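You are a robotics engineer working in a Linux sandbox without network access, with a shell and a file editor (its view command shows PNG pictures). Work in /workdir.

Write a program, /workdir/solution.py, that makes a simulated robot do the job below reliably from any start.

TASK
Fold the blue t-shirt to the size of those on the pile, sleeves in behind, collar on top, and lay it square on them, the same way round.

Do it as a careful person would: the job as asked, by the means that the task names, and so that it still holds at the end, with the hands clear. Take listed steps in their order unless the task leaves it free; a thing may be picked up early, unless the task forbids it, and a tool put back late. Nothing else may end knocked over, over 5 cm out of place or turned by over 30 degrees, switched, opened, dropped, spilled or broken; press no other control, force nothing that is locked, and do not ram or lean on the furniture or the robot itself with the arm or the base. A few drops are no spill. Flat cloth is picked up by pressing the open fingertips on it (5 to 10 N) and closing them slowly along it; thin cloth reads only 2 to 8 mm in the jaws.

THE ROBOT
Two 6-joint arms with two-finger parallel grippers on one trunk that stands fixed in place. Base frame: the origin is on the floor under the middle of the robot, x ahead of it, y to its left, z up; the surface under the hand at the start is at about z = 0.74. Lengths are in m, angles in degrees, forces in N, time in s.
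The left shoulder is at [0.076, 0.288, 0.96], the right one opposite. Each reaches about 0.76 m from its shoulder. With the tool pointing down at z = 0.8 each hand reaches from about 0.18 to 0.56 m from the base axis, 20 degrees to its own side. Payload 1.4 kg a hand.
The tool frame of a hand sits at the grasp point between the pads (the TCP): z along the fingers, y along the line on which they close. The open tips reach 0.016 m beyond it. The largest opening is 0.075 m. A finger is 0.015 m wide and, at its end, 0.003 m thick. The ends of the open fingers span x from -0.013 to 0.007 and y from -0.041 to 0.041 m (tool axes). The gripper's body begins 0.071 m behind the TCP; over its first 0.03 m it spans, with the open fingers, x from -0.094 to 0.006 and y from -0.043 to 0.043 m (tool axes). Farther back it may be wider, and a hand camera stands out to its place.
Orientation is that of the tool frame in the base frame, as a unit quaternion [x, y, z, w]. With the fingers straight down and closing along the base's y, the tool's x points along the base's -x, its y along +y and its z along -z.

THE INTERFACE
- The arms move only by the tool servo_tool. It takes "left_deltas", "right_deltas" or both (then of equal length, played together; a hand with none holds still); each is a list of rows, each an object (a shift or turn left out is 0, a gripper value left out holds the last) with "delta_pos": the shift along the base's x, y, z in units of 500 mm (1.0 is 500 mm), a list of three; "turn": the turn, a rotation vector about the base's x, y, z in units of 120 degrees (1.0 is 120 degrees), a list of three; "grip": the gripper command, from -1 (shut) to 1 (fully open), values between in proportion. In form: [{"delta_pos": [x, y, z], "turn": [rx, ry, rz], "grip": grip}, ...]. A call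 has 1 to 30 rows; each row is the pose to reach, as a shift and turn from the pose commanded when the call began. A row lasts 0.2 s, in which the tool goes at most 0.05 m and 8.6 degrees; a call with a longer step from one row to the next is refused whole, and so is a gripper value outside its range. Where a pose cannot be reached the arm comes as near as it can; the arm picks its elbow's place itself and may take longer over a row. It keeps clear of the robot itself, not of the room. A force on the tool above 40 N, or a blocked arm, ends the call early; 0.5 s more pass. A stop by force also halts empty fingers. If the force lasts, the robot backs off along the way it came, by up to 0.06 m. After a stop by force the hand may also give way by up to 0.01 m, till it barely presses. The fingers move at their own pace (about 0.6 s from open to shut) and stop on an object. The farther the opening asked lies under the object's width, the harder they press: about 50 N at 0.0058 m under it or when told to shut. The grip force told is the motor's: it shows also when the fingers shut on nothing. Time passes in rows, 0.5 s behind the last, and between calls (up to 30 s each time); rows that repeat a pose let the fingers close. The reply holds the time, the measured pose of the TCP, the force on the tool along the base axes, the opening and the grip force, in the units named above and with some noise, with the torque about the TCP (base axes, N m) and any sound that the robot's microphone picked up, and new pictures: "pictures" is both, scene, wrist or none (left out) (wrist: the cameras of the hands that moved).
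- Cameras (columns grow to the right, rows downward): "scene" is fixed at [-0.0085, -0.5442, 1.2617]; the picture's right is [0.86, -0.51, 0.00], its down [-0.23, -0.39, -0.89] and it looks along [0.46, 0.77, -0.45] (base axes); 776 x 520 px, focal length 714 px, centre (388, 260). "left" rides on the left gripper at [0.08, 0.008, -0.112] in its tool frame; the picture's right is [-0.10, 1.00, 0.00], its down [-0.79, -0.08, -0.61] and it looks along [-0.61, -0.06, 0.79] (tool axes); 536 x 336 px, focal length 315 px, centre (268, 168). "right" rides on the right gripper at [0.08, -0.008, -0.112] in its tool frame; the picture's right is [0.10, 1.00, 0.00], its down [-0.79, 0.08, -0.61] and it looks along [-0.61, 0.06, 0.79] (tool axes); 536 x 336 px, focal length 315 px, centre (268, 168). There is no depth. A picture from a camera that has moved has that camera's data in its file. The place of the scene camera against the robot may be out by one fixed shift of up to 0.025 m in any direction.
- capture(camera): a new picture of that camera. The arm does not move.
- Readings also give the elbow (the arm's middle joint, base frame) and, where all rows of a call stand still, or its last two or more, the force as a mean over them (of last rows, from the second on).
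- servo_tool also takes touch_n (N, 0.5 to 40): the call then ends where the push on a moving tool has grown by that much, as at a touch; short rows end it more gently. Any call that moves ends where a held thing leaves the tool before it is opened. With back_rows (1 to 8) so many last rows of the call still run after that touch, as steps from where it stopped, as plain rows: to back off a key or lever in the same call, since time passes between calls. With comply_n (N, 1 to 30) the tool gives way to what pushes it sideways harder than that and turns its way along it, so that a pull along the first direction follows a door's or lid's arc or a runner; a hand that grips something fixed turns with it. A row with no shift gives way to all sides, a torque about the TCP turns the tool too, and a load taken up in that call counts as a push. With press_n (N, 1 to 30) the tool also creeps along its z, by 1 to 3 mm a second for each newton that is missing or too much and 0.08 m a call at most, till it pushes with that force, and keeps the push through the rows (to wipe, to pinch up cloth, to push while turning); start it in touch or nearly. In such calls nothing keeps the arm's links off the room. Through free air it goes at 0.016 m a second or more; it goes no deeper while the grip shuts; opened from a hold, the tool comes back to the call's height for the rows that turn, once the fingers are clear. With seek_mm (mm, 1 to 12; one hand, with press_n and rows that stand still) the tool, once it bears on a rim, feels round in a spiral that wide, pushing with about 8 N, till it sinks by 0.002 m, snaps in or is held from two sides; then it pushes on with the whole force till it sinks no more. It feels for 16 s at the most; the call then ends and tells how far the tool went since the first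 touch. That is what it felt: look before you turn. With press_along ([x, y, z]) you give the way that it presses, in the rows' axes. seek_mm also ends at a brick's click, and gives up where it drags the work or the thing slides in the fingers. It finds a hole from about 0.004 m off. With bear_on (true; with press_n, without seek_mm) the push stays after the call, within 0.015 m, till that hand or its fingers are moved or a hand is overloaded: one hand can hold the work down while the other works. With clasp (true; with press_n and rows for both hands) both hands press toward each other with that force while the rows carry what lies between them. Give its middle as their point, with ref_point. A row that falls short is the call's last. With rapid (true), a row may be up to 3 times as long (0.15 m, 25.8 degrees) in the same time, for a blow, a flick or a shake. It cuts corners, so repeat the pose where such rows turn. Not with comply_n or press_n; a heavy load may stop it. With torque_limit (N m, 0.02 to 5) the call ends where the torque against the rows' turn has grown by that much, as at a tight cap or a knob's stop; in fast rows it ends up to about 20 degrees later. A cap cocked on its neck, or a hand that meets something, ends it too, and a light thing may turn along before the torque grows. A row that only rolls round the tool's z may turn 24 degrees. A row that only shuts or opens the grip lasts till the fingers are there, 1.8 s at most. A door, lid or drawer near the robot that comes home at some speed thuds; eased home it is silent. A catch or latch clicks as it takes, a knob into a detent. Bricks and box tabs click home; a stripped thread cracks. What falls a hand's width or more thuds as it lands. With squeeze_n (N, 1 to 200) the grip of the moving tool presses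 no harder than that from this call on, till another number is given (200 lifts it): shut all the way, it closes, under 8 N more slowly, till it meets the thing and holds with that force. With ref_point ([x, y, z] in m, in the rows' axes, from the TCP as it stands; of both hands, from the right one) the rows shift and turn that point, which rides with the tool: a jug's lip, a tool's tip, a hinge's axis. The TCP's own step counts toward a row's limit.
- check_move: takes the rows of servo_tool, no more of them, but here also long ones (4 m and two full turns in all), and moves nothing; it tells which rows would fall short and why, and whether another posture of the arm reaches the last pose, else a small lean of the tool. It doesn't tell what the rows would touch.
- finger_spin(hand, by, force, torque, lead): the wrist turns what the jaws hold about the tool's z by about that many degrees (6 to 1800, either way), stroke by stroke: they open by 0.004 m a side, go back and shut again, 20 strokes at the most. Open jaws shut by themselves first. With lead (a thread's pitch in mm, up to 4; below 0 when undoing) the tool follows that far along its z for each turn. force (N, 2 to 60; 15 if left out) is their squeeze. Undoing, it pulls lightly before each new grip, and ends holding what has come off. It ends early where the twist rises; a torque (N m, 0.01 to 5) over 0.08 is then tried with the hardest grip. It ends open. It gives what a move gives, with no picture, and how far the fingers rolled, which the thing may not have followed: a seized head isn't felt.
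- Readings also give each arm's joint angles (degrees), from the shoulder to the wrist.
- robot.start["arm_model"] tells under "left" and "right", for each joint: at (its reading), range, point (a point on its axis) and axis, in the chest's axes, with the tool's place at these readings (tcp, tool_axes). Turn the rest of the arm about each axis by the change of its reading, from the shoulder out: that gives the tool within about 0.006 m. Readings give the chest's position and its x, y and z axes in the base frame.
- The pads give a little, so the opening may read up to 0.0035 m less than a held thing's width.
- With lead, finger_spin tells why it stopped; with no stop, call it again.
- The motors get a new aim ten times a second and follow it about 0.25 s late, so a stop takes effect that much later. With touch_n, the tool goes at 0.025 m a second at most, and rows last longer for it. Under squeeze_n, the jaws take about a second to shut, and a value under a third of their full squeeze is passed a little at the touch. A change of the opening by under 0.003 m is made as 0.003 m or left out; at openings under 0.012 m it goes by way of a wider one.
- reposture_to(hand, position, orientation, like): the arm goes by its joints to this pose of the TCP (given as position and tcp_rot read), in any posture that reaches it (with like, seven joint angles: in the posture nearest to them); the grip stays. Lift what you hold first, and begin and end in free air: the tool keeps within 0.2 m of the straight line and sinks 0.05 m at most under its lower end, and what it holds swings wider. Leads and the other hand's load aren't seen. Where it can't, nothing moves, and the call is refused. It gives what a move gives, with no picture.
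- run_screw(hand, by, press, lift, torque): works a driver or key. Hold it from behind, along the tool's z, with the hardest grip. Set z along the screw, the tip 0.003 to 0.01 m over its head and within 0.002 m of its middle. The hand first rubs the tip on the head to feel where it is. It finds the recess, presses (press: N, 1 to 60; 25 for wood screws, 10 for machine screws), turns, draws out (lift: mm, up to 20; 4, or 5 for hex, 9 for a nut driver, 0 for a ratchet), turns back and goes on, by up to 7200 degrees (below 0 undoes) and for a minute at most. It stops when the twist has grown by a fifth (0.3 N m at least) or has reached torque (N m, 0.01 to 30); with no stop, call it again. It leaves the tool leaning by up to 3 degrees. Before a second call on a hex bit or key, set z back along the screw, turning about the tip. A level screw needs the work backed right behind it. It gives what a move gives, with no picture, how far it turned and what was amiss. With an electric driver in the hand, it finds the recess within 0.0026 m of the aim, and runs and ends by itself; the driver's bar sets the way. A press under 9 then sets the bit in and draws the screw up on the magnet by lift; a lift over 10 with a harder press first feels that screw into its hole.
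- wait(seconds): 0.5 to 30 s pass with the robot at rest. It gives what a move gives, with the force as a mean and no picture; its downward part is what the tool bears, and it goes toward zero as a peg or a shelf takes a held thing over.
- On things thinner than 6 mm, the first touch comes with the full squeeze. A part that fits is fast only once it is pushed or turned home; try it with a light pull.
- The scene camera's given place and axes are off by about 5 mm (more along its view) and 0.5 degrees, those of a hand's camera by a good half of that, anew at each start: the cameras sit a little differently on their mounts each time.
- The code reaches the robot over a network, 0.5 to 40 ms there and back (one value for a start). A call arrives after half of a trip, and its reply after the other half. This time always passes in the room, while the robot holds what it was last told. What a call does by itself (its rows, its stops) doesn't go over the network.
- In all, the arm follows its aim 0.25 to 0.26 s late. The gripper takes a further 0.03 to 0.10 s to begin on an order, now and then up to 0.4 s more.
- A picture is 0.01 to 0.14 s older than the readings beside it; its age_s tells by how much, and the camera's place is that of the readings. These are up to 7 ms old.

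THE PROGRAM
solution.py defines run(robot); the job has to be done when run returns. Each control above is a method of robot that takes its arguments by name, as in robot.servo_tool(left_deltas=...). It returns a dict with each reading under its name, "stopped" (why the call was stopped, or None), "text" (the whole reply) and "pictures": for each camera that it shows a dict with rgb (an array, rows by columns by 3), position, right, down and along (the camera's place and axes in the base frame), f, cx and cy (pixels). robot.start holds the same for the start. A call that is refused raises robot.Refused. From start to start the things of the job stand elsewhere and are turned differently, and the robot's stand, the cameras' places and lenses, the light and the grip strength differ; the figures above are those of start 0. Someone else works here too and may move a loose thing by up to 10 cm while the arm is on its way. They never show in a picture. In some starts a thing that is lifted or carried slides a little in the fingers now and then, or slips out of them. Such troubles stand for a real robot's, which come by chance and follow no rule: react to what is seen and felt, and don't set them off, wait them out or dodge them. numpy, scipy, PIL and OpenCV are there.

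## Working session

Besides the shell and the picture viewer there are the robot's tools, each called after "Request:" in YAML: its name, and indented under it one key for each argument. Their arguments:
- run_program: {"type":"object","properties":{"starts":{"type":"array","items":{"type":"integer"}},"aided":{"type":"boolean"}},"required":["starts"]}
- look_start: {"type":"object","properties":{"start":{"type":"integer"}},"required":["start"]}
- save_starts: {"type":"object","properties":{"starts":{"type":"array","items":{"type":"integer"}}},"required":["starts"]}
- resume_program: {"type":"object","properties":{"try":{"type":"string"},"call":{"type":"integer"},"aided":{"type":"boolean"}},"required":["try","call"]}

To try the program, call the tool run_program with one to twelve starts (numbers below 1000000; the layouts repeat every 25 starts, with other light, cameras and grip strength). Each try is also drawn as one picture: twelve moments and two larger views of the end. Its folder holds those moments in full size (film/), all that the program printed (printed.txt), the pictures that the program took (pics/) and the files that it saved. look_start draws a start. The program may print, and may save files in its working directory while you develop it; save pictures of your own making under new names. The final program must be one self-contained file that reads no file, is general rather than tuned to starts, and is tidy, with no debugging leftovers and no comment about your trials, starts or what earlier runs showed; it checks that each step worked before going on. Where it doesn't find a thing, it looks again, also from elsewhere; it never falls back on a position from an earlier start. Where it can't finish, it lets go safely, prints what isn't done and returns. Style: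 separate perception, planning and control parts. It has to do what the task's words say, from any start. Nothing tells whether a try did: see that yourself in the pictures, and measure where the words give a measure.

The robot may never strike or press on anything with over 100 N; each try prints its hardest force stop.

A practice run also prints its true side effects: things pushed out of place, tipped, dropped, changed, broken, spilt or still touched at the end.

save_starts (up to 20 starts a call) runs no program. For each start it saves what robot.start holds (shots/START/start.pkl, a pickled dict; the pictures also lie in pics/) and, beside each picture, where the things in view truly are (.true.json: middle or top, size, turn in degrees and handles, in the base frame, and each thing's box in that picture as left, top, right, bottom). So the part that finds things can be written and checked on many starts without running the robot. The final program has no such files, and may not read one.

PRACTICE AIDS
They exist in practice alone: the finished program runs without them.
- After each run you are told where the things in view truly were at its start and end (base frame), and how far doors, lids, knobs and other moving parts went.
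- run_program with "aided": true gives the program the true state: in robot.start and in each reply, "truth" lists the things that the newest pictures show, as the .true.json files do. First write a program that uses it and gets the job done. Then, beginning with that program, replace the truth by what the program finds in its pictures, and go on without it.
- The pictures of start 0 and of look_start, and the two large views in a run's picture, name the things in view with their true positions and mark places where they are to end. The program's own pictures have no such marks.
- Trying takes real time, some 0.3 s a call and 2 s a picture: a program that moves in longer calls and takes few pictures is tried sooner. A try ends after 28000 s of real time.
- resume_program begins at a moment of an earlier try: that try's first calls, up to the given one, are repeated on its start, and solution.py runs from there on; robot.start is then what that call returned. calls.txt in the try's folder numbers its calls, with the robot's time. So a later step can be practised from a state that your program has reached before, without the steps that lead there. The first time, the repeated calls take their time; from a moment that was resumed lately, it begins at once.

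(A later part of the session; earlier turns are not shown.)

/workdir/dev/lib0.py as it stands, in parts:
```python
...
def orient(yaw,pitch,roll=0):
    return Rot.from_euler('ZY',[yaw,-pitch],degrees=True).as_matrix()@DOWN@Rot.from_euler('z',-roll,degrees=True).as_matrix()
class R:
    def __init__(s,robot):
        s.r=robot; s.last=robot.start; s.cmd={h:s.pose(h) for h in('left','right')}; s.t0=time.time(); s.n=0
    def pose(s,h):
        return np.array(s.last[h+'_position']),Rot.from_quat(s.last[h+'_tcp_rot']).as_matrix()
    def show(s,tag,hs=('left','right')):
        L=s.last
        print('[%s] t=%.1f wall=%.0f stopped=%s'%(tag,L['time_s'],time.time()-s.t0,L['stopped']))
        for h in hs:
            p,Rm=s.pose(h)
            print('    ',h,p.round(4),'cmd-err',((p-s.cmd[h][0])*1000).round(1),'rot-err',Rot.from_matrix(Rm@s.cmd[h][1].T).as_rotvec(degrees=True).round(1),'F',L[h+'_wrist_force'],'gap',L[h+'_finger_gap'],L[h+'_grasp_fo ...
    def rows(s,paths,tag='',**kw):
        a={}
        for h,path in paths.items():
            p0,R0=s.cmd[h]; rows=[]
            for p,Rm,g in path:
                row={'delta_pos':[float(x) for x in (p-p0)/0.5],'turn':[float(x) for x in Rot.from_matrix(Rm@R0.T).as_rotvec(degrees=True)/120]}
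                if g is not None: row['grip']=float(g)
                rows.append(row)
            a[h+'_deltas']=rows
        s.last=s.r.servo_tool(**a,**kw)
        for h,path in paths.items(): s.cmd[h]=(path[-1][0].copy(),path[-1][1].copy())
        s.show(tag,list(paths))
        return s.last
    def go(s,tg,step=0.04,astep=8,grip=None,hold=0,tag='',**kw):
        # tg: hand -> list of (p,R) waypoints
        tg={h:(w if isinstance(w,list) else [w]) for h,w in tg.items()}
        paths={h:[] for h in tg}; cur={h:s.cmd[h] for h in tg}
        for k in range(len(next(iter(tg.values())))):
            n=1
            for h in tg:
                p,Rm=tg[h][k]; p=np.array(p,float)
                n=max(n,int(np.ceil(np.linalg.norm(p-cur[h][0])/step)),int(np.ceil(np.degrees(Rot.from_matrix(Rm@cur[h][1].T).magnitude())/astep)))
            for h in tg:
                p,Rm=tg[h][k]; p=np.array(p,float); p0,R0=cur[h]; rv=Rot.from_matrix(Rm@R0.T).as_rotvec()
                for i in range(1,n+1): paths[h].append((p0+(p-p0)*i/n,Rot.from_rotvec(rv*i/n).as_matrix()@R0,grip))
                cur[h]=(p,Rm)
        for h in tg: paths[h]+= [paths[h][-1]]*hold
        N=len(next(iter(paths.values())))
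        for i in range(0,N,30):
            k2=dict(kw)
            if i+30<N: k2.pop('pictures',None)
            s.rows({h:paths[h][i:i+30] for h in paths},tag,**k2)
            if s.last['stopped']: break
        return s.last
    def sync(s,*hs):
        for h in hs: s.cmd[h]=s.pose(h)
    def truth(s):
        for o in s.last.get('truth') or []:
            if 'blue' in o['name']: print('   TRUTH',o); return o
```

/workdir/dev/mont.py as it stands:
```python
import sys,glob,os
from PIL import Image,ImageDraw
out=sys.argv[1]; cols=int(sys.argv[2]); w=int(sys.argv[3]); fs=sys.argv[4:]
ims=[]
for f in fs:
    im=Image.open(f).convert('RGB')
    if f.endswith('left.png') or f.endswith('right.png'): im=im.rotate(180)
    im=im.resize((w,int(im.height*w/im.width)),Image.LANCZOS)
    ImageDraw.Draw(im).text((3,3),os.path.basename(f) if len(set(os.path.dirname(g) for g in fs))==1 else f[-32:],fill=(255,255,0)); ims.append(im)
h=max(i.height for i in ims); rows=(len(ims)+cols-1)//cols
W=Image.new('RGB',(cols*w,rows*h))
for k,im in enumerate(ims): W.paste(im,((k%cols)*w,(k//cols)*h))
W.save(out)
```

View /workdir/v/r1.png

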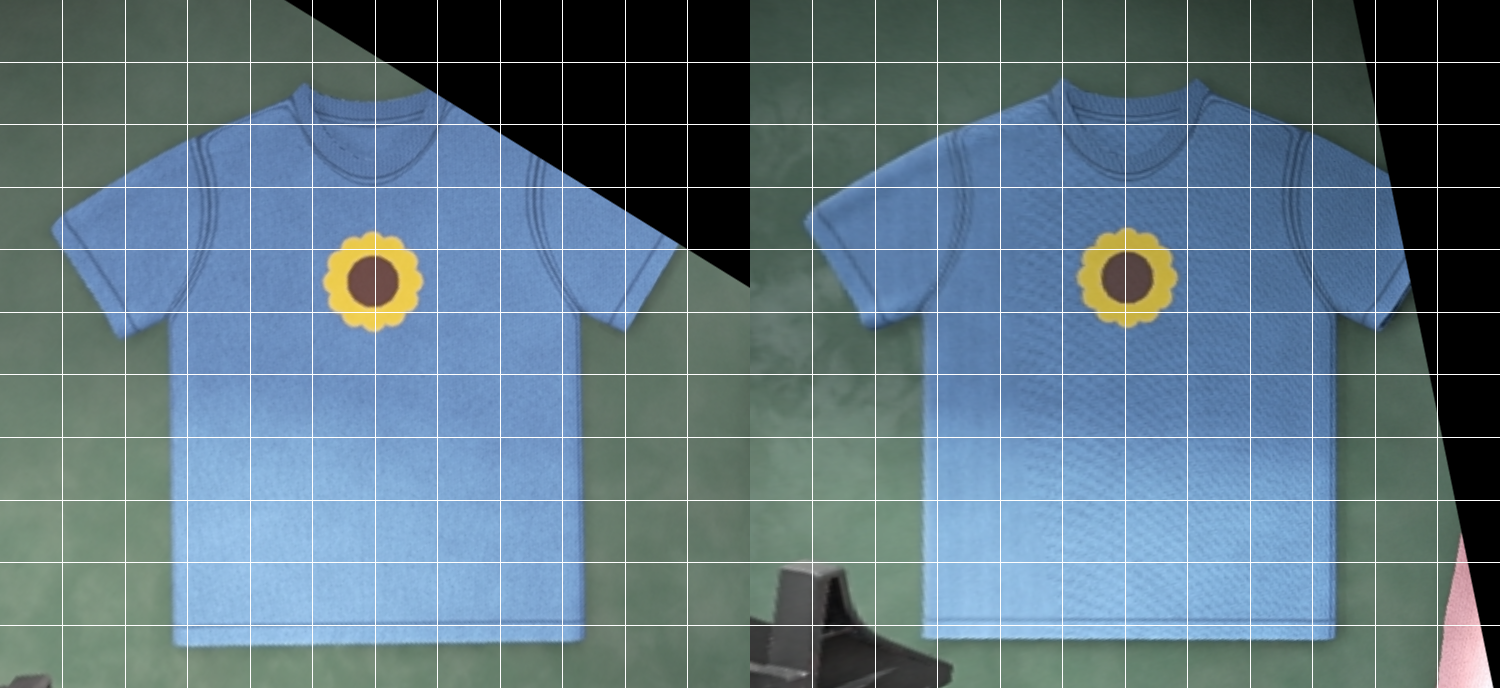

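```bash
cd /workdir; cat > dev/e2.py <<'EOF'
up=np.array([0,0,1.])
def G(w): return 2*w/0.075-1
def run(robot):
    st=int(os.getcwd().split('start')[-1].split('_')[0])
    r=R(robot)
    o=r.truth()
    c=np.array(o['own_corners'])
    mid=(c[0]+c[1])/2; u=np.array(o['neck'])-mid; u[2]=0; u/=np.linalg.norm(u); v=np.array([-u[1],u[0],0]); mid[2]=0.74
    yaw=np.degrees(np.arctan2(u[1],u[0]))
    w=0.088
    opening={4:0.04,29:0.028}[st]
    S=mid+0.395*u+w*v; H=mid+0.035*u+w*v
    RL=orient(yaw,35); RR=orient(yaw,10)
    def tcp(p,Rm): return p-0.016*Rm[:,2]
    def both(dl,dr=None,RL_=None,RR_=None):
        dr=dl if dr is None else dr
        a=RL if RL_ is None else RL_; b=RR if RR_ is None else RR_
        return {'left':(tcp(S+dl,a),a),'right':(tcp(H+dr,b),b)}
    r.go({'left':(tcp(S+0.15*up,RL),RL)},grip=G(opening),tag='above')
    r.go(both(0.04*up),grip=G(opening),hold=2,tag='above',pictures='wrist')
    r.go(both(-0.012*up),step=0.015,hold=3,tag='press',pictures='wrist')
    r.rows({h:[(*r.cmd[h],g) for g in (G(opening*0.6),G(opening*0.25),-1,-1)] for h in('left','right')},'close',pictures='wrist')
    r.go(both(0.06*up),step=0.02,tag='lift',pictures='wrist')
    RL2=orient(yaw,45); RR2=orient(yaw,35)
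    def path(pts,Rs):
        a=[both(p[0]*v+p[1]*up+0.01*u,p[0]*v+p[1]*up,*Rs_) for p,Rs_ in zip(pts,Rs)]
        return {h:[x[h] for x in a] for h in('left','right')}
    r.go(path([(-0.05,0.2),(-0.08,0.37)],[(RL,RR),(RL2,RR2)]),step=0.03,hold=3,tag='hang',pictures='both'); r.truth()
    r.go(path([(-0.24,0.19)],[(RL,RR)]),step=0.025,hold=1,tag='flap',pictures='both'); r.truth()
    r.go(path([(-0.15,0.09)],[(RL,RR)]),step=0.025,tag='back',pictures='both'); r.truth()
    r.go(path([(-0.075,0.015)],[(RL,RR)]),step=0.025,hold=1,tag='down',pictures='both'); r.truth()
    r.rows({h:[(*r.cmd[h],G(0.02))] for h in('left','right')},'open')
    r.go(path([(-0.06,0.06),(-0.06,0.2)],[(RL,RR),(RL,RR)]),step=0.03,tag='away'); 
    r.go({'left':((0.33,0.2,1.0),orient(-20,10)),'right':((0.3,-0.2,1.0),orient(20,10))},grip=1,hold=1,pictures='both'); r.truth()
EOF
cat dev/lib0.py dev/e2.py > solution.py
```

```text
(no output)
```

Request:
run_program:
  starts: [4,29]
  aided: true

```text
start 4: the program ran to its end; ended at 24 s after 12 calls; force stops 0; side effects: none; picture: runs/005_start4/film.png
truly, at the start (base frame, m): blue t-shirt middle [0.426, 0.023, 0.742], its own corners (two of the hem, then the upper outer ends) [[0.194, 0.189, 0.742], [0.195, -0.144, 0.742], [0.541, -0.229, 0.743], [0.54, 0.276, 0.743]], the middle of its top edge [0.629, 0.023, 0.742], 100% lying open; folded pink t-shirt middle [0.327, -0.435, 0.771], turned -89.0 degrees; folded cream t-shirt middle [0.337, -0.431, 0.75], turned -91.0 degrees; leaf rest middle [0.325, 0.42, 0.746], turned -90.0 degrees; yellow beech leaf middle [0.367, 0.42, 0.753], turned -90.0 degrees
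truly, at the end (base frame, m): blue t-shirt middle [0.433, 0.031, 0.743], its own corners (two of the hem, then the upper outer ends) [[0.197, 0.187, 0.742], [0.212, -0.146, 0.742], [0.569, -0.196, 0.741], [0.547, 0.269, 0.742]], the middle of its top edge [0.618, 0.051, 0.759], 100% lying open; folded pink t-shirt middle [0.327, -0.435, 0.771], turned -89.0 degrees; folded cream t-shirt middle [0.337, -0.431, 0.75], turned -91.0 degrees; yellow beech leaf middle [0.367, 0.42, 0.753], turned -90.0 degrees; leaf rest middle [0.325, 0.42, 0.746], turned -90.0 degrees; press lid middle [0.452, 0.42, 0.758], turned -90.0 degrees
 0.267, 0.742]], 'lies_open': 1.0, 'neck': [0.629, 0.019, 0.742]}
[back] t=17.7 wall=55 stopped=None
     left [0.5947 0.0012 0.7652] cmd-err [  4.3  40.2 -77.9] rot-err [-2.2  2.4 -0.8] F [5.4, -4.7, 4.0] gap 0.0002 0.1
     right [ 0.2313 -0.0042  0.7614] cmd-err [  4.5  35.3 -84.4] rot-err [ 0.7 18.   0.1] F [-0.5, -4.1, 8.9] gap 0.0 38.8
   TRUTH {'name': 'blue t-shirt', 'centre': [0.428, 0.021, 0.742], 'corners': [[0.198, 0.189, 0.742], [0.195, -0.142, 0.742], [0.541, -0.229, 0.742], [0.548, 0.267, 0.742]], 'top_z': 0.747, 'own_corners': [[0.198, 0.189, 0.742], [0.195, -0.142, 0.742], [0.541, -0.229, 0.742], [0.548, 0.267, 0.742]], 'lies_open': 1.0, 'neck': [0.629, 0.019, 0.742]}
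[down] t=18.5 wall=60 stopped=None
     left [0.5984 0.0078 0.7596] cmd-err [  8.1 -28.2  -8.5] rot-err [-3.7  1.5 -1.2] F [-4.2, 0.4, 7.9] gap 0.0 0.1
     right [ 0.2312 -0.0042  0.7614] cmd-err [  4.5 -39.7  -9.4] rot-err [ 0.7 18.   0.1] F [-1.6, -5.1, 9.0] gap 0.0 38.5
   TRUTH {'name': 'blue t-shirt', 'centre': [0.43, 0.022, 0.742], 'corners': [[0.199, 0.189, 0.742], [0.198, -0.144, 0.742], [0.543, -0.227, 0.742], [0.548, 0.267, 0.742]], 'top_z': 0.747, 'own_corners': [[0.199, 0.189, 0.742], [0.198, -0.144, 0.742], [0.543, -0.227, 0.742], [0.548, 0.267, 0.742]], 'lies_open': 1.0, 'neck': [0.633, 0.023, 0.742]}
[open] t=19.9 wall=67 stopped=None
     left [0.6    0.0064 0.7609] cmd-err [  9.7 -29.6  -7.2] rot-err [-4.1  1.1 -1.2] F [-1.2, -1.9, 5.7] gap 0.0197 0.0
     right [ 0.2313 -0.0043  0.7629] cmd-err [  4.6 -39.8  -7.9] rot-err [ 0.8 18.3  0. ] F [1.6, 0.3, 1.1] gap 0.0197 0.2
[away] t=21.8 wall=77 stopped=None
     left [0.583  0.0451 0.8945] cmd-err [ -7.3  -5.9 -58.6] rot-err [-0.7  5.5 -0.1] F [-3.1, 1.9, -0.5] gap 0.0201 0.1
     right [0.2305 0.0084 0.9084] cmd-err [  3.8 -42.1 -47.4] rot-err [-0.1 18.  -0.1] F [-3.5, -4.9, -2.4] gap 0.0201 0.1
[] t=24.2 wall=82 stopped=None
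     left [0.3235 0.1951 0.9366] cmd-err [ -6.5  -4.9 -63.4] rot-err [2.2 5.8 0.2] F [1.1, -0.4, 0.2] gap 0.0746 0.0
     right [ 0.3032 -0.2399  0.9541] cmd-err [  3.2 -39.9 -45.9] rot-err [-5.9 16.9 -0.1] F [-4.2, -0.2, -2.2] gap 0.0745 0.0
   TRUTH {'name': 'blue t-shirt', 'centre': [0.433, 0.031, 0.743], 'corners': [[0.197, 0.187, 0.742], [0.212, -0.146, 0.742], [0.569, -0.196, 0.741], [0.547, 0.269, 0.742]], 'top_z': 0.767, 'own_corners': [[0.197, 0.187, 0.742], [0.212, -0.146, 0.742], [0.569, -0.196, 0.741], [0.547, 0.269, 0.742]], 'lies_open': 1.0, 'neck': [0.618, 0.051, 0.759]}

start 29: the program ran to its end; ended at 28 s after 12 calls; force stops 0; side effects: none; picture: runs/005_start29/film.png
truly, at the start (base frame, m): blue t-shirt middle [0.426, 0.023, 0.742], its own corners (two of the hem, then the upper outer ends) [[0.194, 0.189, 0.742], [0.195, -0.144, 0.742], [0.541, -0.229, 0.743], [0.54, 0.276, 0.743]], the middle of its top edge [0.629, 0.023, 0.742], 100% lying open; folded pink t-shirt middle [0.327, -0.435, 0.771], turned -89.0 degrees; folded cream t-shirt middle [0.337, -0.431, 0.75], turned -91.0 degrees; yellow beech leaf middle [0.367, 0.42, 0.753], turned -90.0 degrees; leaf rest middle [0.325, 0.42, 0.746], turned -90.0 degrees; press lid middle [0.452, 0.42, 0.758], turned -90.0 degrees
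truly, at the end (base frame, m): blue t-shirt middle [0.441, 0.043, 0.743], its own corners (two of the hem, then the upper outer ends) [[0.208, 0.199, 0.742], [0.219, -0.129, 0.742], [0.574, -0.186, 0.742], [0.552, 0.278, 0.741]], the middle of its top edge [0.629, 0.066, 0.742], 99% lying open; yellow beech leaf middle [0.367, 0.42, 0.753], turned -90.0 degrees; leaf rest middle [0.325, 0.42, 0.746], turned -90.0 degrees; folded pink t-shirt middle [0.327, -0.435, 0.771], turned -89.0 degrees; folded cream t-shirt middle [0.337, -0.431, 0.75], turned -91.0 degrees; press lid middle [0.452, 0.42, 0.758], turned -90.0 degrees
, 0.742], [0.551, 0.264, 0.742]], 'lies_open': 1.0, 'neck': [0.629, 0.019, 0.742]}
[back] t=22.1 wall=76 stopped=None
     left [0.5978 0.0097 0.7636] cmd-err [  7.4  48.7 -79.5] rot-err [-3.6  1.1 -1.1] F [7.2, -6.5, 5.7] gap 0.0 18.2
     right [0.2327 0.0187 0.7614] cmd-err [  5.9  58.2 -84.4] rot-err [-0.5 15.  -0.1] F [0.2, -3.5, 7.5] gap 0.0 38.7
   TRUTH {'name': 'blue t-shirt', 'centre': [0.43, 0.024, 0.742], 'corners': [[0.201, 0.191, 0.742], [0.194, -0.133, 0.742], [0.538, -0.227, 0.742], [0.55, 0.268, 0.741]], 'top_z': 0.751, 'own_corners': [[0.201, 0.191, 0.742], [0.194, -0.133, 0.742], [0.538, -0.227, 0.742], [0.55, 0.268, 0.741]], 'lies_open': 1.0, 'neck': [0.633, 0.021, 0.742]}
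[down] t=22.8 wall=81 stopped=None
     left [0.6035 0.0174 0.7591] cmd-err [ 13.2 -18.6  -9. ] rot-err [-5.   0.  -1.7] F [4.7, -5.9, 7.7] gap 0.0 17.4
     right [0.2328 0.0187 0.7613] cmd-err [  6.1 -16.8  -9.5] rot-err [-0.5 15.  -0.1] F [-0.3, -3.8, 7.5] gap 0.0 38.6
   TRUTH {'name': 'blue t-shirt', 'centre': [0.432, 0.028, 0.742], 'corners': [[0.203, 0.192, 0.742], [0.2, -0.133, 0.742], [0.543, -0.218, 0.742], [0.549, 0.27, 0.741]], 'top_z': 0.752, 'own_corners': [[0.203, 0.192, 0.742], [0.2, -0.133, 0.742], [0.543, -0.218, 0.742], [0.549, 0.27, 0.741]], 'lies_open': 1.0, 'neck': [0.638, 0.027, 0.742]}
[open] t=23.8 wall=86 stopped=None
     left [0.6063 0.0149 0.76  ] cmd-err [ 16.  -21.1  -8.1] rot-err [-5.9 -0.6 -1.8] F [0.9, -2.7, 8.3] gap 0.0196 0.1
     right [0.2329 0.0184 0.7616] cmd-err [  6.2 -17.1  -9.2] rot-err [-0.5 15.3 -0.1] F [0.7, -2.2, 8.2] gap 0.0196 0.1
[away] t=25.3 wall=92 stopped=None
     left [0.5806 0.0587 0.8363] cmd-err [  -9.7    7.7 -116.8] rot-err [-0.3  6.6 -0. ] F [-10.9, 6.1, -2.7] gap 0.02 0.1
     right [0.2306 0.0363 0.8643] cmd-err [  3.9 -14.2 -91.5] rot-err [-0.5 15.2 -0.1] F [1.3, 1.6, -2.7] gap 0.02 0.0
[] t=27.6 wall=96 stopped=None
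     left [0.3255 0.2093 0.8884] cmd-err [  -4.5    9.3 -111.6] rot-err [2.1 5.2 0.1] F [4.8, -2.3, -0.5] gap 0.0752 0.1
     right [ 0.3055 -0.2113  0.9078] cmd-err [  5.5 -11.3 -92.2] rot-err [-4.8 14.  -0. ] F [-0.4, 0.1, -0.9] gap 0.0748 0.1
   TRUTH {'name': 'blue t-shirt', 'centre': [0.441, 0.043, 0.743], 'corners': [[0.208, 0.199, 0.742], [0.219, -0.129, 0.742], [0.574, -0.186, 0.742], [0.552, 0.278, 0.741]], 'top_z': 0.766, 'own_corners': [[0.208, 0.199, 0.742], [0.219, -0.129, 0.742], [0.574, -0.186, 0.742], [0.552, 0.278, 0.741]], 'lies_open': 0.99, 'neck': [0.629, 0.066, 0.742]}
```

```bash
cd /workdir; ls runs; for d in runs/*_start4 runs/*_start29; do cut -c1-330 $d/printed.txt; done
```

```text
002_start1
004_start14
005_start29
005_start4
   TRUTH {'name': 'blue t-shirt', 'centre': [0.426, 0.023, 0.742], 'corners': [[0.194, 0.189, 0.742], [0.195, -0.144, 0.742], [0.541, -0.229, 0.743], [0.54, 0.276, 0.743]], 'top_z': 0.748, 'own_corners': [[0.194, 0.189, 0.742], [0.195, -0.144, 0.742], [0.541, -0.229, 0.743], [0.54, 0.276, 0.743]], 'lies_open': 1.0, 'neck': [0.62
[above] t=2.4 wall=2 stopped=None
     left [0.5758 0.1074 0.904 ] cmd-err [-4.4 -3.5  0.9] rot-err [-0.2  0.7 -0.2] F [-10.5, 4.9, -2.4] gap 0.0399 0.1
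[above] t=5.1 wall=4 stopped=None
     left [0.5807 0.1097 0.7971] cmd-err [ 0.5 -1.2  4. ] rot-err [-0.4 -0.3 -0.1] F [-0.1, -0.6, 1.2] gap 0.0399 0.1
     right [0.2256 0.1091 0.798 ] cmd-err [-1.  -1.4  2.2] rot-err [0.3 0.1 0.2] F [-1.2, -3.3, 0.8] gap 0.0399 0.1
[press] t=6.2 wall=8 stopped=None
     left [0.5831 0.1088 0.7628] cmd-err [ 2.9 -2.1 21.7] rot-err [-0.5 -0.7 -0.1] F [-2.6, 0.2, 1.5] gap 0.0399 0.1
     right [0.2266 0.1123 0.7755] cmd-err [-0.   1.8 31.7] rot-err [0.7 0.  0.1] F [-1.5, -2.9, 2.9] gap 0.0399 0.0
[close] t=12.8 wall=36 stopped=None
     left [0.5836 0.1098 0.7611] cmd-err [ 3.4 -1.1 20. ] rot-err [-0.3 -1.1  0.1] F [-2.5, 1.1, 0.6] gap 0.0002 0.0
     right [0.2267 0.1116 0.7753] cmd-err [ 0.1  1.1 31.5] rot-err [0.3 0.1 0.2] F [0.0, -2.8, 0.7] gap 0.0 39.2
[lift] t=14.1 wall=42 stopped=None
     left [0.5795 0.1117 0.8201] cmd-err [-0.7  0.8  7. ] rot-err [0.3 0.3 0.1] F [-0.5, 0.1, -2.2] gap 0.0002 0.0
     right [0.226  0.1089 0.8386] cmd-err [-0.6 -1.6 22.8] rot-err [-0.3  0.4  0.3] F [0.7, 2.4, -0.6] gap 0.0 38.2
[hang] t=15.0 wall=44 stopped=None
     left [0.5817 0.0996 0.8561] cmd-err [  -6.5   68.6 -265.2] rot-err [ 0.2 10.7  0. ] F [-4.8, 2.8, -1.9] gap 0.0002 0.2
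     right [0.2247 0.0982 0.8735] cmd-err [   4.4   67.7 -249.6] rot-err [-0.2 25.4  0.2] F [-0.2, 0.3, -4.0] gap 0.0 38.7
   TRUTH {'name': 'blue t-shirt', 'centre': [0.428, 0.021, 0.742], 'corners': [[0.199, 0.191, 0.742], [0.195, -0.142, 0.742], [0.541, -0.229, 0.742], [0.55, 0.265, 0.742]], 'top_z': 0.747, 'own_corners': [[0.199, 0.191, 0.742], [0.195, -0.142, 0.742], [0.541, -0.229, 0.742], [0.55, 0.265, 0.742]], 'lies_open': 1.0, 'neck': [0.62
[flap] t=17.0 wall=49 stopped=None
     left [5.887e-01 5.000e-04 7.609e-01] cmd-err [  -1.8  129.5 -182.2] rot-err [-0.5  5.  -0.2] F [3.6, -2.2, -1.0] gap 0.0002 0.1
     right [ 0.2327 -0.0057  0.7616] cmd-err [   5.8  123.8 -184.2] rot-err [ 1.6 17.5  0.1] F [2.5, 2.4, 4.0] gap 0.0 39.1
   TRUTH {'name': 'blue t-shirt', 'centre': [0.428, 0.021, 0.742], 'corners': [[0.198, 0.189, 0.742], [0.195, -0.142, 0.742], [0.541, -0.229, 0.742], [0.548, 0.267, 0.742]], 'top_z': 0.747, 'own_corners': [[0.198, 0.189, 0.742], [0.195, -0.142, 0.742], [0.541, -0.229, 0.742], [0.548, 0.267, 0.742]], 'lies_open': 1.0, 'neck': [0.
[back] t=17.7 wall=55 stopped=None
     left [0.5947 0.0012 0.7652] cmd-err [  4.3  40.2 -77.9] rot-err [-2.2  2.4 -0.8] F [5.4, -4.7, 4.0] gap 0.0002 0.1
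     right [ 0.2313 -0.0042  0.7614] cmd-err [  4.5  35.3 -84.4] rot-err [ 0.7 18.   0.1] F [-0.5, -4.1, 8.9] gap 0.0 38.8
   TRUTH {'name': 'blue t-shirt', 'centre': [0.428, 0.021, 0.742], 'corners': [[0.198, 0.189, 0.742], [0.195, -0.142, 0.742], [0.541, -0.229, 0.742], [0.548, 0.267, 0.742]], 'top_z': 0.747, 'own_corners': [[0.198, 0.189, 0.742], [0.195, -0.142, 0.742], [0.541, -0.229, 0.742], [0.548, 0.267, 0.742]], 'lies_open': 1.0, 'neck': [0.
[down] t=18.5 wall=60 stopped=None
     left [0.5984 0.0078 0.7596] cmd-err [  8.1 -28.2  -8.5] rot-err [-3.7  1.5 -1.2] F [-4.2, 0.4, 7.9] gap 0.0 0.1
     right [ 0.2312 -0.0042  0.7614] cmd-err [  4.5 -39.7  -9.4] rot-err [ 0.7 18.   0.1] F [-1.6, -5.1, 9.0] gap 0.0 38.5
   TRUTH {'name': 'blue t-shirt', 'centre': [0.43, 0.022, 0.742], 'corners': [[0.199, 0.189, 0.742], [0.198, -0.144, 0.742], [0.543, -0.227, 0.742], [0.548, 0.267, 0.742]], 'top_z': 0.747, 'own_corners': [[0.199, 0.189, 0.742], [0.198, -0.144, 0.742], [0.543, -0.227, 0.742], [0.548, 0.267, 0.742]], 'lies_open': 1.0, 'neck': [0.6
[open] t=19.9 wall=67 stopped=None
     left [0.6    0.0064 0.7609] cmd-err [  9.7 -29.6  -7.2] rot-err [-4.1  1.1 -1.2] F [-1.2, -1.9, 5.7] gap 0.0197 0.0
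     right [ 0.2313 -0.0043  0.7629] cmd-err [  4.6 -39.8  -7.9] rot-err [ 0.8 18.3  0. ] F [1.6, 0.3, 1.1] gap 0.0197 0.2
[away] t=21.8 wall=77 stopped=None
     left [0.583  0.0451 0.8945] cmd-err [ -7.3  -5.9 -58.6] rot-err [-0.7  5.5 -0.1] F [-3.1, 1.9, -0.5] gap 0.0201 0.1
     right [0.2305 0.0084 0.9084] cmd-err [  3.8 -42.1 -47.4] rot-err [-0.1 18.  -0.1] F [-3.5, -4.9, -2.4] gap 0.0201 0.1
[] t=24.2 wall=82 stopped=None
     left [0.3235 0.1951 0.9366] cmd-err [ -6.5  -4.9 -63.4] rot-err [2.2 5.8 0.2] F [1.1, -0.4, 0.2] gap 0.0746 0.0
     right [ 0.3032 -0.2399  0.9541] cmd-err [  3.2 -39.9 -45.9] rot-err [-5.9 16.9 -0.1] F [-4.2, -0.2, -2.2] gap 0.0745 0.0
   TRUTH {'name': 'blue t-shirt', 'centre': [0.433, 0.031, 0.743], 'corners': [[0.197, 0.187, 0.742], [0.212, -0.146, 0.742], [0.569, -0.196, 0.741], [0.547, 0.269, 0.742]], 'top_z': 0.767, 'own_corners': [[0.197, 0.187, 0.742], [0.212, -0.146, 0.742], [0.569, -0.196, 0.741], [0.547, 0.269, 0.742]], 'lies_open': 1.0, 'neck': [0.
   TRUTH {'name': 'blue t-shirt', 'centre': [0.426, 0.023, 0.742], 'corners': [[0.194, 0.189, 0.742], [0.195, -0.144, 0.742], [0.541, -0.229, 0.743], [0.54, 0.276, 0.743]], 'top_z': 0.748, 'own_corners': [[0.194, 0.189, 0.742], [0.195, -0.144, 0.742], [0.541, -0.229, 0.743], [0.54, 0.276, 0.743]], 'lies_open': 1.0, 'neck': [0.62
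[above] t=2.0 wall=2 stopped=None
     left [0.5794 0.1081 0.9024] cmd-err [-0.8 -2.8 -0.7] rot-err [-0.1  0.2 -0.1] F [6.4, -3.8, 0.6] gap 0.0276 0.0
[above] t=4.8 wall=5 stopped=None
     left [0.5804 0.1081 0.7967] cmd-err [ 0.2 -2.8  3.6] rot-err [-0.4 -0.3 -0.1] F [0.5, -1.2, 1.0] gap 0.0276 0.0
     right [0.2249 0.1095 0.7969] cmd-err [-1.7 -1.   1.1] rot-err [-0.   0.1  0. ] F [-1.3, -3.1, 1.0] gap 0.0284 0.1
[press] t=5.9 wall=10 stopped=None
     left [0.5833 0.1076 0.7622] cmd-err [ 3.1 -3.3 21.1] rot-err [-0.5 -0.9  0.1] F [-1.5, 0.7, 2.2] gap 0.0276 0.1
     right [0.226  0.114  0.7758] cmd-err [-0.6  3.5 32. ] rot-err [ 0.3 -0.1  0.1] F [-0.8, -4.0, 3.1] gap 0.0284 0.1
[close] t=17.1 wall=61 stopped=None
     left [0.5838 0.1085 0.7611] cmd-err [ 3.6 -2.4 20. ] rot-err [-0.2 -0.7  0.2] F [-0.6, -0.5, 2.0] gap 0.0 17.9
     right [0.2261 0.1139 0.7757] cmd-err [-0.5  3.4 31.9] rot-err [ 0.6  0.  -0. ] F [1.0, 2.2, 1.0] gap 0.0 39.0
[lift] t=18.4 wall=66 stopped=None
     left [0.5801 0.1093 0.8204] cmd-err [-0.1 -1.6  7.3] rot-err [0.2 0.3 0.1] F [-1.8, 1.3, -1.7] gap 0.0 18.1
     right [0.225  0.1117 0.8368] cmd-err [-1.6  1.2 21. ] rot-err [-0.2  0.4  0.1] F [-0.3, -1.2, -2.3] gap 0.0 38.5
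[hang] t=19.4 wall=68 stopped=None
     left [0.5806 0.0987 0.8592] cmd-err [  -7.6   67.7 -262.1] rot-err [ 0.3 10.7  0.1] F [-5.6, 3.4, -1.8] gap 0.0 18.0
     right [0.2251 0.1058 0.8646] cmd-err [   4.8   75.3 -258.5] rot-err [-0.3 25.2 -0. ] F [-0.2, 1.1, -1.1] gap 0.0 38.4
   TRUTH {'name': 'blue t-shirt', 'centre': [0.428, 0.021, 0.742], 'corners': [[0.2, 0.191, 0.742], [0.195, -0.142, 0.742], [0.541, -0.229, 0.742], [0.551, 0.264, 0.742]], 'top_z': 0.747, 'own_corners': [[0.2, 0.191, 0.742], [0.195, -0.142, 0.742], [0.541, -0.229, 0.742], [0.551, 0.264, 0.742]], 'lies_open': 1.0, 'neck': [0.629,
[flap] t=21.1 wall=71 stopped=None
     left [0.5859 0.0045 0.7623] cmd-err [  -4.6  133.5 -180.8] rot-err [-0.2  5.7 -0.2] F [-7.2, 5.2, 1.6] gap 0.0 18.0
     right [0.2327 0.0092 0.7647] cmd-err [   5.8  138.7 -181.1] rot-err [ 0.1 14.4 -0.2] F [-1.4, -0.5, 1.1] gap 0.0 38.5
   TRUTH {'name': 'blue t-shirt', 'centre': [0.428, 0.021, 0.742], 'corners': [[0.2, 0.191, 0.742], [0.195, -0.142, 0.742], [0.541, -0.229, 0.742], [0.551, 0.264, 0.742]], 'top_z': 0.747, 'own_corners': [[0.2, 0.191, 0.742], [0.195, -0.142, 0.742], [0.541, -0.229, 0.742], [0.551, 0.264, 0.742]], 'lies_open': 1.0, 'neck': [0.629,
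[back] t=22.1 wall=76 stopped=None
     left [0.5978 0.0097 0.7636] cmd-err [  7.4  48.7 -79.5] rot-err [-3.6  1.1 -1.1] F [7.2, -6.5, 5.7] gap 0.0 18.2
     right [0.2327 0.0187 0.7614] cmd-err [  5.9  58.2 -84.4] rot-err [-0.5 15.  -0.1] F [0.2, -3.5, 7.5] gap 0.0 38.7
   TRUTH {'name': 'blue t-shirt', 'centre': [0.43, 0.024, 0.742], 'corners': [[0.201, 0.191, 0.742], [0.194, -0.133, 0.742], [0.538, -0.227, 0.742], [0.55, 0.268, 0.741]], 'top_z': 0.751, 'own_corners': [[0.201, 0.191, 0.742], [0.194, -0.133, 0.742], [0.538, -0.227, 0.742], [0.55, 0.268, 0.741]], 'lies_open': 1.0, 'neck': [0.633
[down] t=22.8 wall=81 stopped=None
     left [0.6035 0.0174 0.7591] cmd-err [ 13.2 -18.6  -9. ] rot-err [-5.   0.  -1.7] F [4.7, -5.9, 7.7] gap 0.0 17.4
     right [0.2328 0.0187 0.7613] cmd-err [  6.1 -16.8  -9.5] rot-err [-0.5 15.  -0.1] F [-0.3, -3.8, 7.5] gap 0.0 38.6
   TRUTH {'name': 'blue t-shirt', 'centre': [0.432, 0.028, 0.742], 'corners': [[0.203, 0.192, 0.742], [0.2, -0.133, 0.742], [0.543, -0.218, 0.742], [0.549, 0.27, 0.741]], 'top_z': 0.752, 'own_corners': [[0.203, 0.192, 0.742], [0.2, -0.133, 0.742], [0.543, -0.218, 0.742], [0.549, 0.27, 0.741]], 'lies_open': 1.0, 'neck': [0.638, 0
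[open] t=23.8 wall=86 stopped=None
     left [0.6063 0.0149 0.76  ] cmd-err [ 16.  -21.1  -8.1] rot-err [-5.9 -0.6 -1.8] F [0.9, -2.7, 8.3] gap 0.0196 0.1
     right [0.2329 0.0184 0.7616] cmd-err [  6.2 -17.1  -9.2] rot-err [-0.5 15.3 -0.1] F [0.7, -2.2, 8.2] gap 0.0196 0.1
[away] t=25.3 wall=92 stopped=None
     left [0.5806 0.0587 0.8363] cmd-err [  -9.7    7.7 -116.8] rot-err [-0.3  6.6 -0. ] F [-10.9, 6.1, -2.7] gap 0.02 0.1
     right [0.2306 0.0363 0.8643] cmd-err [  3.9 -14.2 -91.5] rot-err [-0.5 15.2 -0.1] F [1.3, 1.6, -2.7] gap 0.02 0.0
[] t=27.6 wall=96 stopped=None
     left [0.3255 0.2093 0.8884] cmd-err [  -4.5    9.3 -111.6] rot-err [2.1 5.2 0.1] F [4.8, -2.3, -0.5] gap 0.0752 0.1
     right [ 0.3055 -0.2113  0.9078] cmd-err [  5.5 -11.3 -92.2] rot-err [-4.8 14.  -0. ] F [-0.4, 0.1, -0.9] gap 0.0748 0.1
   TRUTH {'name': 'blue t-shirt', 'centre': [0.441, 0.043, 0.743], 'corners': [[0.208, 0.199, 0.742], [0.219, -0.129, 0.742], [0.574, -0.186, 0.742], [0.552, 0.278, 0.741]], 'top_z': 0.766, 'own_corners': [[0.208, 0.199, 0.742], [0.219, -0.129, 0.742], [0.574, -0.186, 0.742], [0.552, 0.278, 0.741]], 'lies_open': 0.99, 'neck': [0
```

```bash
cd /workdir; python3 - <<'EOF'
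s=open('dev/lib0.py').read()
a=s.index("    def show("); b=s.index("    def rows(")
s=s[:a]+'''    def show(s,tag,hs=('left','right')):
        L=s.last
        log('[%s] t=%.1f wall=%.0f stopped=%s'%(tag,L['time_s'],time.time()-s.t0,L['stopped']))
        for h in hs:
            p,Rm=s.pose(h)
            log('    ',h[0],p.round(3),'err',((p-s.cmd[h][0])*1000).round(0),Rot.from_matrix(Rm@s.cmd[h][1].T).as_rotvec(degrees=True).round(1),'F',L.get(h+'_mean force',L[h+'_wrist_force']),'gap',L[h+'_finger_gap'],L[h+'_grasp_force'])
        for l in L['text'].split('\\n'):
            if not l.startswith(('left_','right_','chest','time_s','left joints allow','right joints allow','pictures')): log('     >>',l)
'''+s[b:]
s=s.replace("print('   TRUTH',o); return o","log('   TRUTH',o['own_corners'],o['neck'],o['top_z'],o['lies_open']); return o")
s=s.replace("class R:","""np.set_printoptions(suppress=True,linewidth=200)
def log(*a):
    with open('log.txt','a') as f: print(*a,file=f)
class R:""")
s+='''    def check(s,tg):
        a={}
        for h,path in tg.items():
            p0,R0=s.cmd[h]
            a[h+'_deltas']=[{'delta_pos':[float(x) for x in (np.array(p)-p0)/0.5],'turn':[float(x) for x in Rot.from_matrix(Rm@R0.T).as_rotvec(degrees=True)/120]} for p,Rm in path]
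        try:
            o=s.r.check_move(**a); log('CHECK',{k:v for k,v in o.items() if k!='pictures'}); return o
        except s.r.Refused as e: log('CHECK refused',e)
'''
open('dev/lib0.py','w').write(s)
EOF
cat > dev/e3.py <<'EOF'
up=np.array([0,0,1.])
def G(w): return 2*w/0.075-1
def run(robot):
    r=R(robot)
    o=r.truth()
    c=np.array(o['own_corners'])
    mid=(c[0]+c[1])/2; u=np.array(o['neck'])-mid; u[2]=0; u/=np.linalg.norm(u); v=np.array([-u[1],u[0],0]); mid[2]=0.74
    yaw=np.degrees(np.arctan2(u[1],u[0]))
    w=0.088
    S=mid+0.395*u+w*v; H=mid+0.035*u+w*v
    RL=orient(yaw,35); RR=orient(yaw,10)
    def tcp(p,Rm): return p-0.016*Rm[:,2]
    def both(dl,dr=None,RL_=None,RR_=None):
        dr=dl if dr is None else dr
        a=RL if RL_ is None else RL_; b=RR if RR_ is None else RR_
        return {'left':(tcp(S+dl,a),a),'right':(tcp(H+dr,b),b)}
    r.go({'left':(tcp(S+0.15*up,RL),RL)},tag='above')
    r.go(both(0.04*up),hold=2,tag='above')
    r.check({h:[x] for h,x in both(-0.012*up).items()})
    r.go(both(0.01*up),step=0.015,hold=3,tag='press',pictures='scene')
    r.go(both(0.06*up),step=0.02,tag='lift')
    RL2=orient(yaw,45); RR2=orient(yaw,35)
    def path(pts,Rs):
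        a=[both(p[0]*v+p[1]*up+0.01*u,p[0]*v+p[1]*up,*Rs_) for p,Rs_ in zip(pts,Rs)]
        return {h:[x[h] for x in a] for h in('left','right')}
    r.check(path([(-0.05,0.2),(-0.08,0.37)],[(RL,RR),(RL2,RR2)]))
    r.go(path([(-0.05,0.2),(-0.08,0.37)],[(RL,RR),(RL2,RR2)]),step=0.03,hold=3,tag='hang',pictures='scene'); r.truth()
EOF
cat dev/lib0.py dev/e3.py > solution.py; grep -c . runs/005_start4/calls.txt
```

```text
12
```

Request:
run_program:
  starts: [4]
  aided: true

```text
start 4: the program ran to its end; ended at 8 s after 7 calls; force stops 0; side effects: none; picture: runs/006_start4/film.png
truly, at the start (base frame, m): blue t-shirt middle [0.426, 0.023, 0.742], its own corners (two of the hem, then the upper outer ends) [[0.194, 0.189, 0.742], [0.195, -0.144, 0.742], [0.541, -0.229, 0.743], [0.54, 0.276, 0.743]], the middle of its top edge [0.629, 0.023, 0.742], 100% lying open; folded pink t-shirt middle [0.327, -0.435, 0.771], turned -89.0 degrees; folded cream t-shirt middle [0.337, -0.431, 0.75], turned -91.0 degrees; leaf rest middle [0.325, 0.42, 0.746], turned -90.0 degrees; yellow beech leaf middle [0.367, 0.42, 0.753], turned -90.0 degrees
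truly, at the end (base frame, m): blue t-shirt middle [0.426, 0.023, 0.742], its own corners (two of the hem, then the upper outer ends) [[0.194, 0.189, 0.742], [0.195, -0.144, 0.742], [0.541, -0.229, 0.743], [0.54, 0.276, 0.743]], the middle of its top edge [0.629, 0.023, 0.742], 100% lying open; leaf rest middle [0.325, 0.42, 0.746], turned -90.0 degrees; press lid middle [0.452, 0.42, 0.758], turned -90.0 degrees; yellow beech leaf middle [0.367, 0.42, 0.753], turned -90.0 degrees
```

```bash
cd /workdir; d=$(ls -d runs/* | tail -1); cut -c1-900 $d/log.txt; python3 dev/mont.py v/a.png 2 600 runs/005_start4/film/0[3-4]*.png runs/005_start4/pics/003_left.png runs/005_start4/pics/003_right.png
```

```text
   TRUTH [[0.194, 0.189, 0.742], [0.195, -0.144, 0.742], [0.541, -0.229, 0.743], [0.54, 0.276, 0.743]] [0.629, 0.023, 0.742] 0.748 1.0
[above] t=2.4 wall=2 stopped=None
     l [0.576 0.109 0.904] err [-4. -2.  1.] [-0.3  0.6 -0.3] F [-9.4, 3.7, -1.6] gap 0.075 0.1
[above] t=5.1 wall=4 stopped=None
     l [0.58  0.11  0.796] err [-0. -1.  3.] [-0.4 -0.  -0.2] F [-2.17, 0.4, 1.83] gap 0.075 0.1
     r [0.226 0.11  0.798] err [-1. -0.  3.] [0.4 0.1 0.2] F [-2.59, -5.63, 0.06] gap 0.075 0.1
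CHECK {'stopped': None, 'text': "right hand would fall short: row 1 (row 1: the arm would meet the robot's body; short by 0.027 m and 0.0 degrees; no clear posture reaches the last pose from here; it does with the tool turned by [0.0, 30.0, 0.0] degrees about the base axes)", 'right hand would fall short': "row 1 (row 1: the arm would meet the robot's body; short by 0.027 m and 0.0 degrees; no clear posture reaches the last pose from here; it does with the tool turned by [0.0, 30.0, 0.0] degrees about the base axes)", 'truth': [{'name': 'blue t-shirt', 'centre': [0.426, 0.023, 0.742], 'corners': [[0.194, 0.189, 0.742], [0.195, -0.144, 0.742], [0.541, -0.229, 0.743], [0.54, 0.276, 0.743]], 'top_z': 0.748, 'own_corners': [[0.194, 0.189, 0.742], [0.195, -0.144, 0.742], [0.541, -0.229, 0.743], [0.54, 0.276, 0.743]], 'lies_open': 1.0, 'neck': [0.629, 0.023, 0.742]}, {'name': 'leaf rest', 'cen
[press] t=6.2 wall=7 stopped=None
     l [0.581 0.109 0.767] err [ 1. -2.  4.] [-0.5 -0.2 -0.1] F [2.1, -0.5, 2.2] gap 0.075 0.1
     r [0.227 0.112 0.776] err [ 0.  1. 10.] [0.6 0.  0.1] F [0.5, -0.4, 1.4] gap 0.075 0.0
     >> right hand out of reach, approached as far as the arm can: row 3 (row 3: the arm would meet the robot's body; short by 0.006 m and 0.0 degrees)
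[lift] t=7.4 wall=11 stopped=None
     l [0.578 0.111 0.808] err [-2. -0. -5.] [-0.1  0.6 -0.1] F [0.3, 0.1, -1.6] gap 0.075 0.1
     r [0.225 0.109 0.818] err [-1. -2.  3.] [-0.2  0.4  0.1] F [-1.1, -5.4, -1.2] gap 0.075 0.1
CHECK {'stopped': None, 'text': 'left hand would fall short: row 1, 2 (row 1: the arm would meet the other arm; short by 0.087 m and 0.0 degrees; no clear posture reaches the last pose from here; it does with the tool turned by [0.0, -30.0, 0.0] degrees about the base axes)\nright hand would fall short: row 1, 2 (row 1: the arm would meet the other arm; short by 0.093 m and 0.0 degrees; no clear posture reaches the last pose from here; it does with the tool turned by [12.0, 0.0, 9.0] degrees about the base axes)', 'left hand would fall short': 'row 1, 2 (row 1: the arm would meet the other arm; short by 0.087 m and 0.0 degrees; no clear posture reaches the last pose from here; it does with the tool turned by [0.0, -30.0, 0.0] degrees about the base axes)', 'right hand would fall short': 'row 1, 2 (row 1: the arm would meet the other arm; short by 0.093 m and 0.0 degrees; no clear posture
[hang] t=8.3 wall=13 stopped=None
     l [0.582 0.093 0.862] err [  -6.   62. -260.] [ 0.2 10.8 -0.3] F [-6.5, 3.3, -1.9] gap 0.075 0.1
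     r [0.225 0.092 0.871] err [   5.   62. -252.] [-0.2 25.2  0. ] F [1.3, 4.7, -0.8] gap 0.075 0.0
     >> right hand out of reach, approached as far as the arm can: row 2 (row 2: the arm would meet the other arm; short by 0.004 m and 0.0 degrees)
   TRUTH [[0.194, 0.189, 0.742], [0.195, -0.144, 0.742], [0.541, -0.229, 0.743], [0.54, 0.276, 0.743]] [0.629, 0.023, 0.742] 0.748 1.0Traceback (most recent call last):
  File "/workdir/dev/mont.py", line 6, in <module>
    im=Image.open(f).convert('RGB')
       ~~~~~~~~~~^^^
    fp = builtins.open(filename, "rb")
FileNotFoundError: [Errno 2] No such file or directory: 'runs/005_start4/pics/003_left.png'
```

View /workdir/v/a.png

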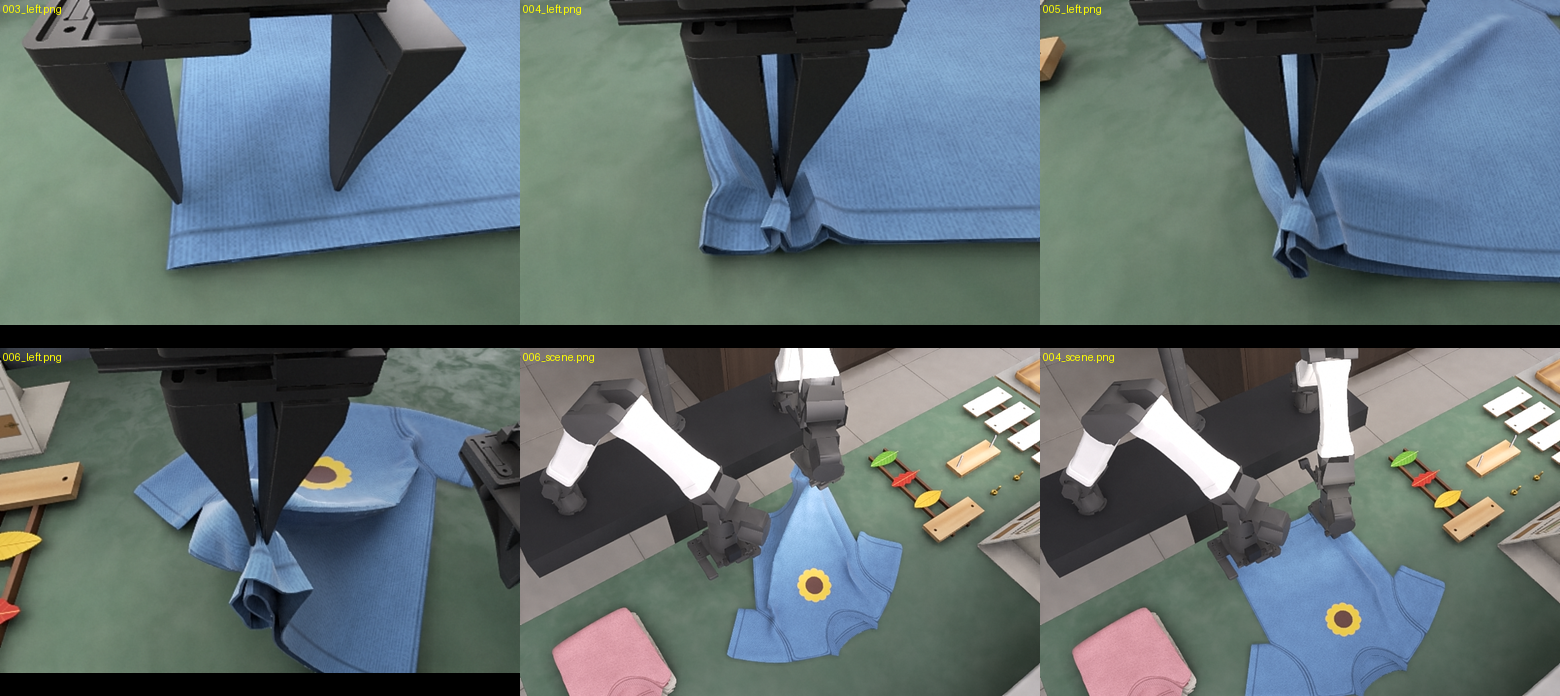

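```bash
cd /workdir; python3 - <<'EOF'
s=open('dev/lib0.py').read()
s=s.replace("""        s.show(tag,list(paths))
        return s.last""","""        s.show(tag,list(paths))
        s.short='out of reach' in s.last['text']
        if s.short or s.last['stopped']: s.sync(*paths)
        return s.last""")
s=s.replace("if s.last['stopped']: break","if s.last['stopped'] or s.short: break")
s=s.replace("log('CHECK',{k:v for k,v in o.items() if k!='pictures'})","log('CHECK',o['text'])")
open('dev/lib0.py','w').write(s)
EOF
cat > dev/e2.py <<'EOF'
up=np.array([0,0,1.])
def G(w): return 2*w/0.075-1
def uv(a):
    a=np.radians(a); return np.array([np.cos(a),np.sin(a),0]),np.array([-np.sin(a),np.cos(a),0])
def tcp(p,Rm): return (p-0.016*Rm[:,2],Rm)
def run(robot):
    st=int(os.getcwd().split('start')[-1].split('_')[0])
    r=R(robot)
    o=r.truth()
    c=np.array(o['own_corners'])
    mid=(c[0]+c[1])/2; u=np.array(o['neck'])-mid; mid[2]=0.74
    yaw=np.degrees(np.arctan2(u[1],u[0])); u,v=uv(yaw)
    w=0.088
    opening={3:0.045,28:0.03,53:0.06}[st]
    C=mid+0.215*u+w*v
    def both(C,yaw,h,pl,pr,half=0.18):
        u,v=uv(yaw)
        return {'left':tcp(C+half*u+h*up,orient(yaw,pl)),'right':tcp(C-half*u+h*up,orient(yaw,pr))}
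    def seq(*a): return {h:[x[h] for x in a] for h in('left','right')}
    r.go({'left':both(C,yaw,0.15,35,5)['left']},grip=G(opening),tag='above')
    r.go(both(C,yaw,0.03,35,5),grip=G(opening),hold=1,tag='above')
    r.go(both(C,yaw,-0.014,35,5),step=0.015,hold=3,tag='press',pictures='wrist')
    r.rows({h:[(*r.cmd[h],g) for g in (G(opening*0.5),-1)] for h in('left','right')},'close',pictures='wrist')
    r.go(both(C,yaw,0.06,35,5),step=0.02,tag='lift',pictures='wrist')
    A=50; u2,v2=uv(A)
    F=np.array([0.45,0.06,0.74])+w*v2
    hf=0.183
    p=seq(both(0.5*(C+F)-0.04*v2,40,0.2,25,15,hf),both(F-0.02*v2,A,0.37,35,35,hf))
    r.check(p)
    r.go(p,step=0.03,hold=3,tag='hang',pictures='both'); r.truth()
    r.go(both(F-0.175*v2,A,0.19,35,20,hf),step=0.025,hold=1,tag='flap',pictures='both'); r.truth()
    r.go(both(F-0.09*v2,A,0.10,30,10,hf),step=0.025,tag='back',pictures='both'); r.truth()
    r.go(both(F,A,0.015,30,5,hf),step=0.025,hold=1,tag='down',pictures='both'); r.truth()
    r.rows({h:[(*r.cmd[h],G(0.02))] for h in('left','right')},'open')
    r.go(seq(both(F+0.015*v2,A,0.06,30,5,hf),both(F+0.015*v2,A,0.15,30,5,hf)),step=0.03,tag='away'); 
    r.go({'left':((0.36,0.2,1.0),orient(-20,10)),'right':((0.3,-0.2,1.0),orient(20,10))},grip=1,hold=1,pictures='both'); r.truth()
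EOF
cat dev/lib0.py dev/e2.py > solution.py
```

```text
(no output)
```

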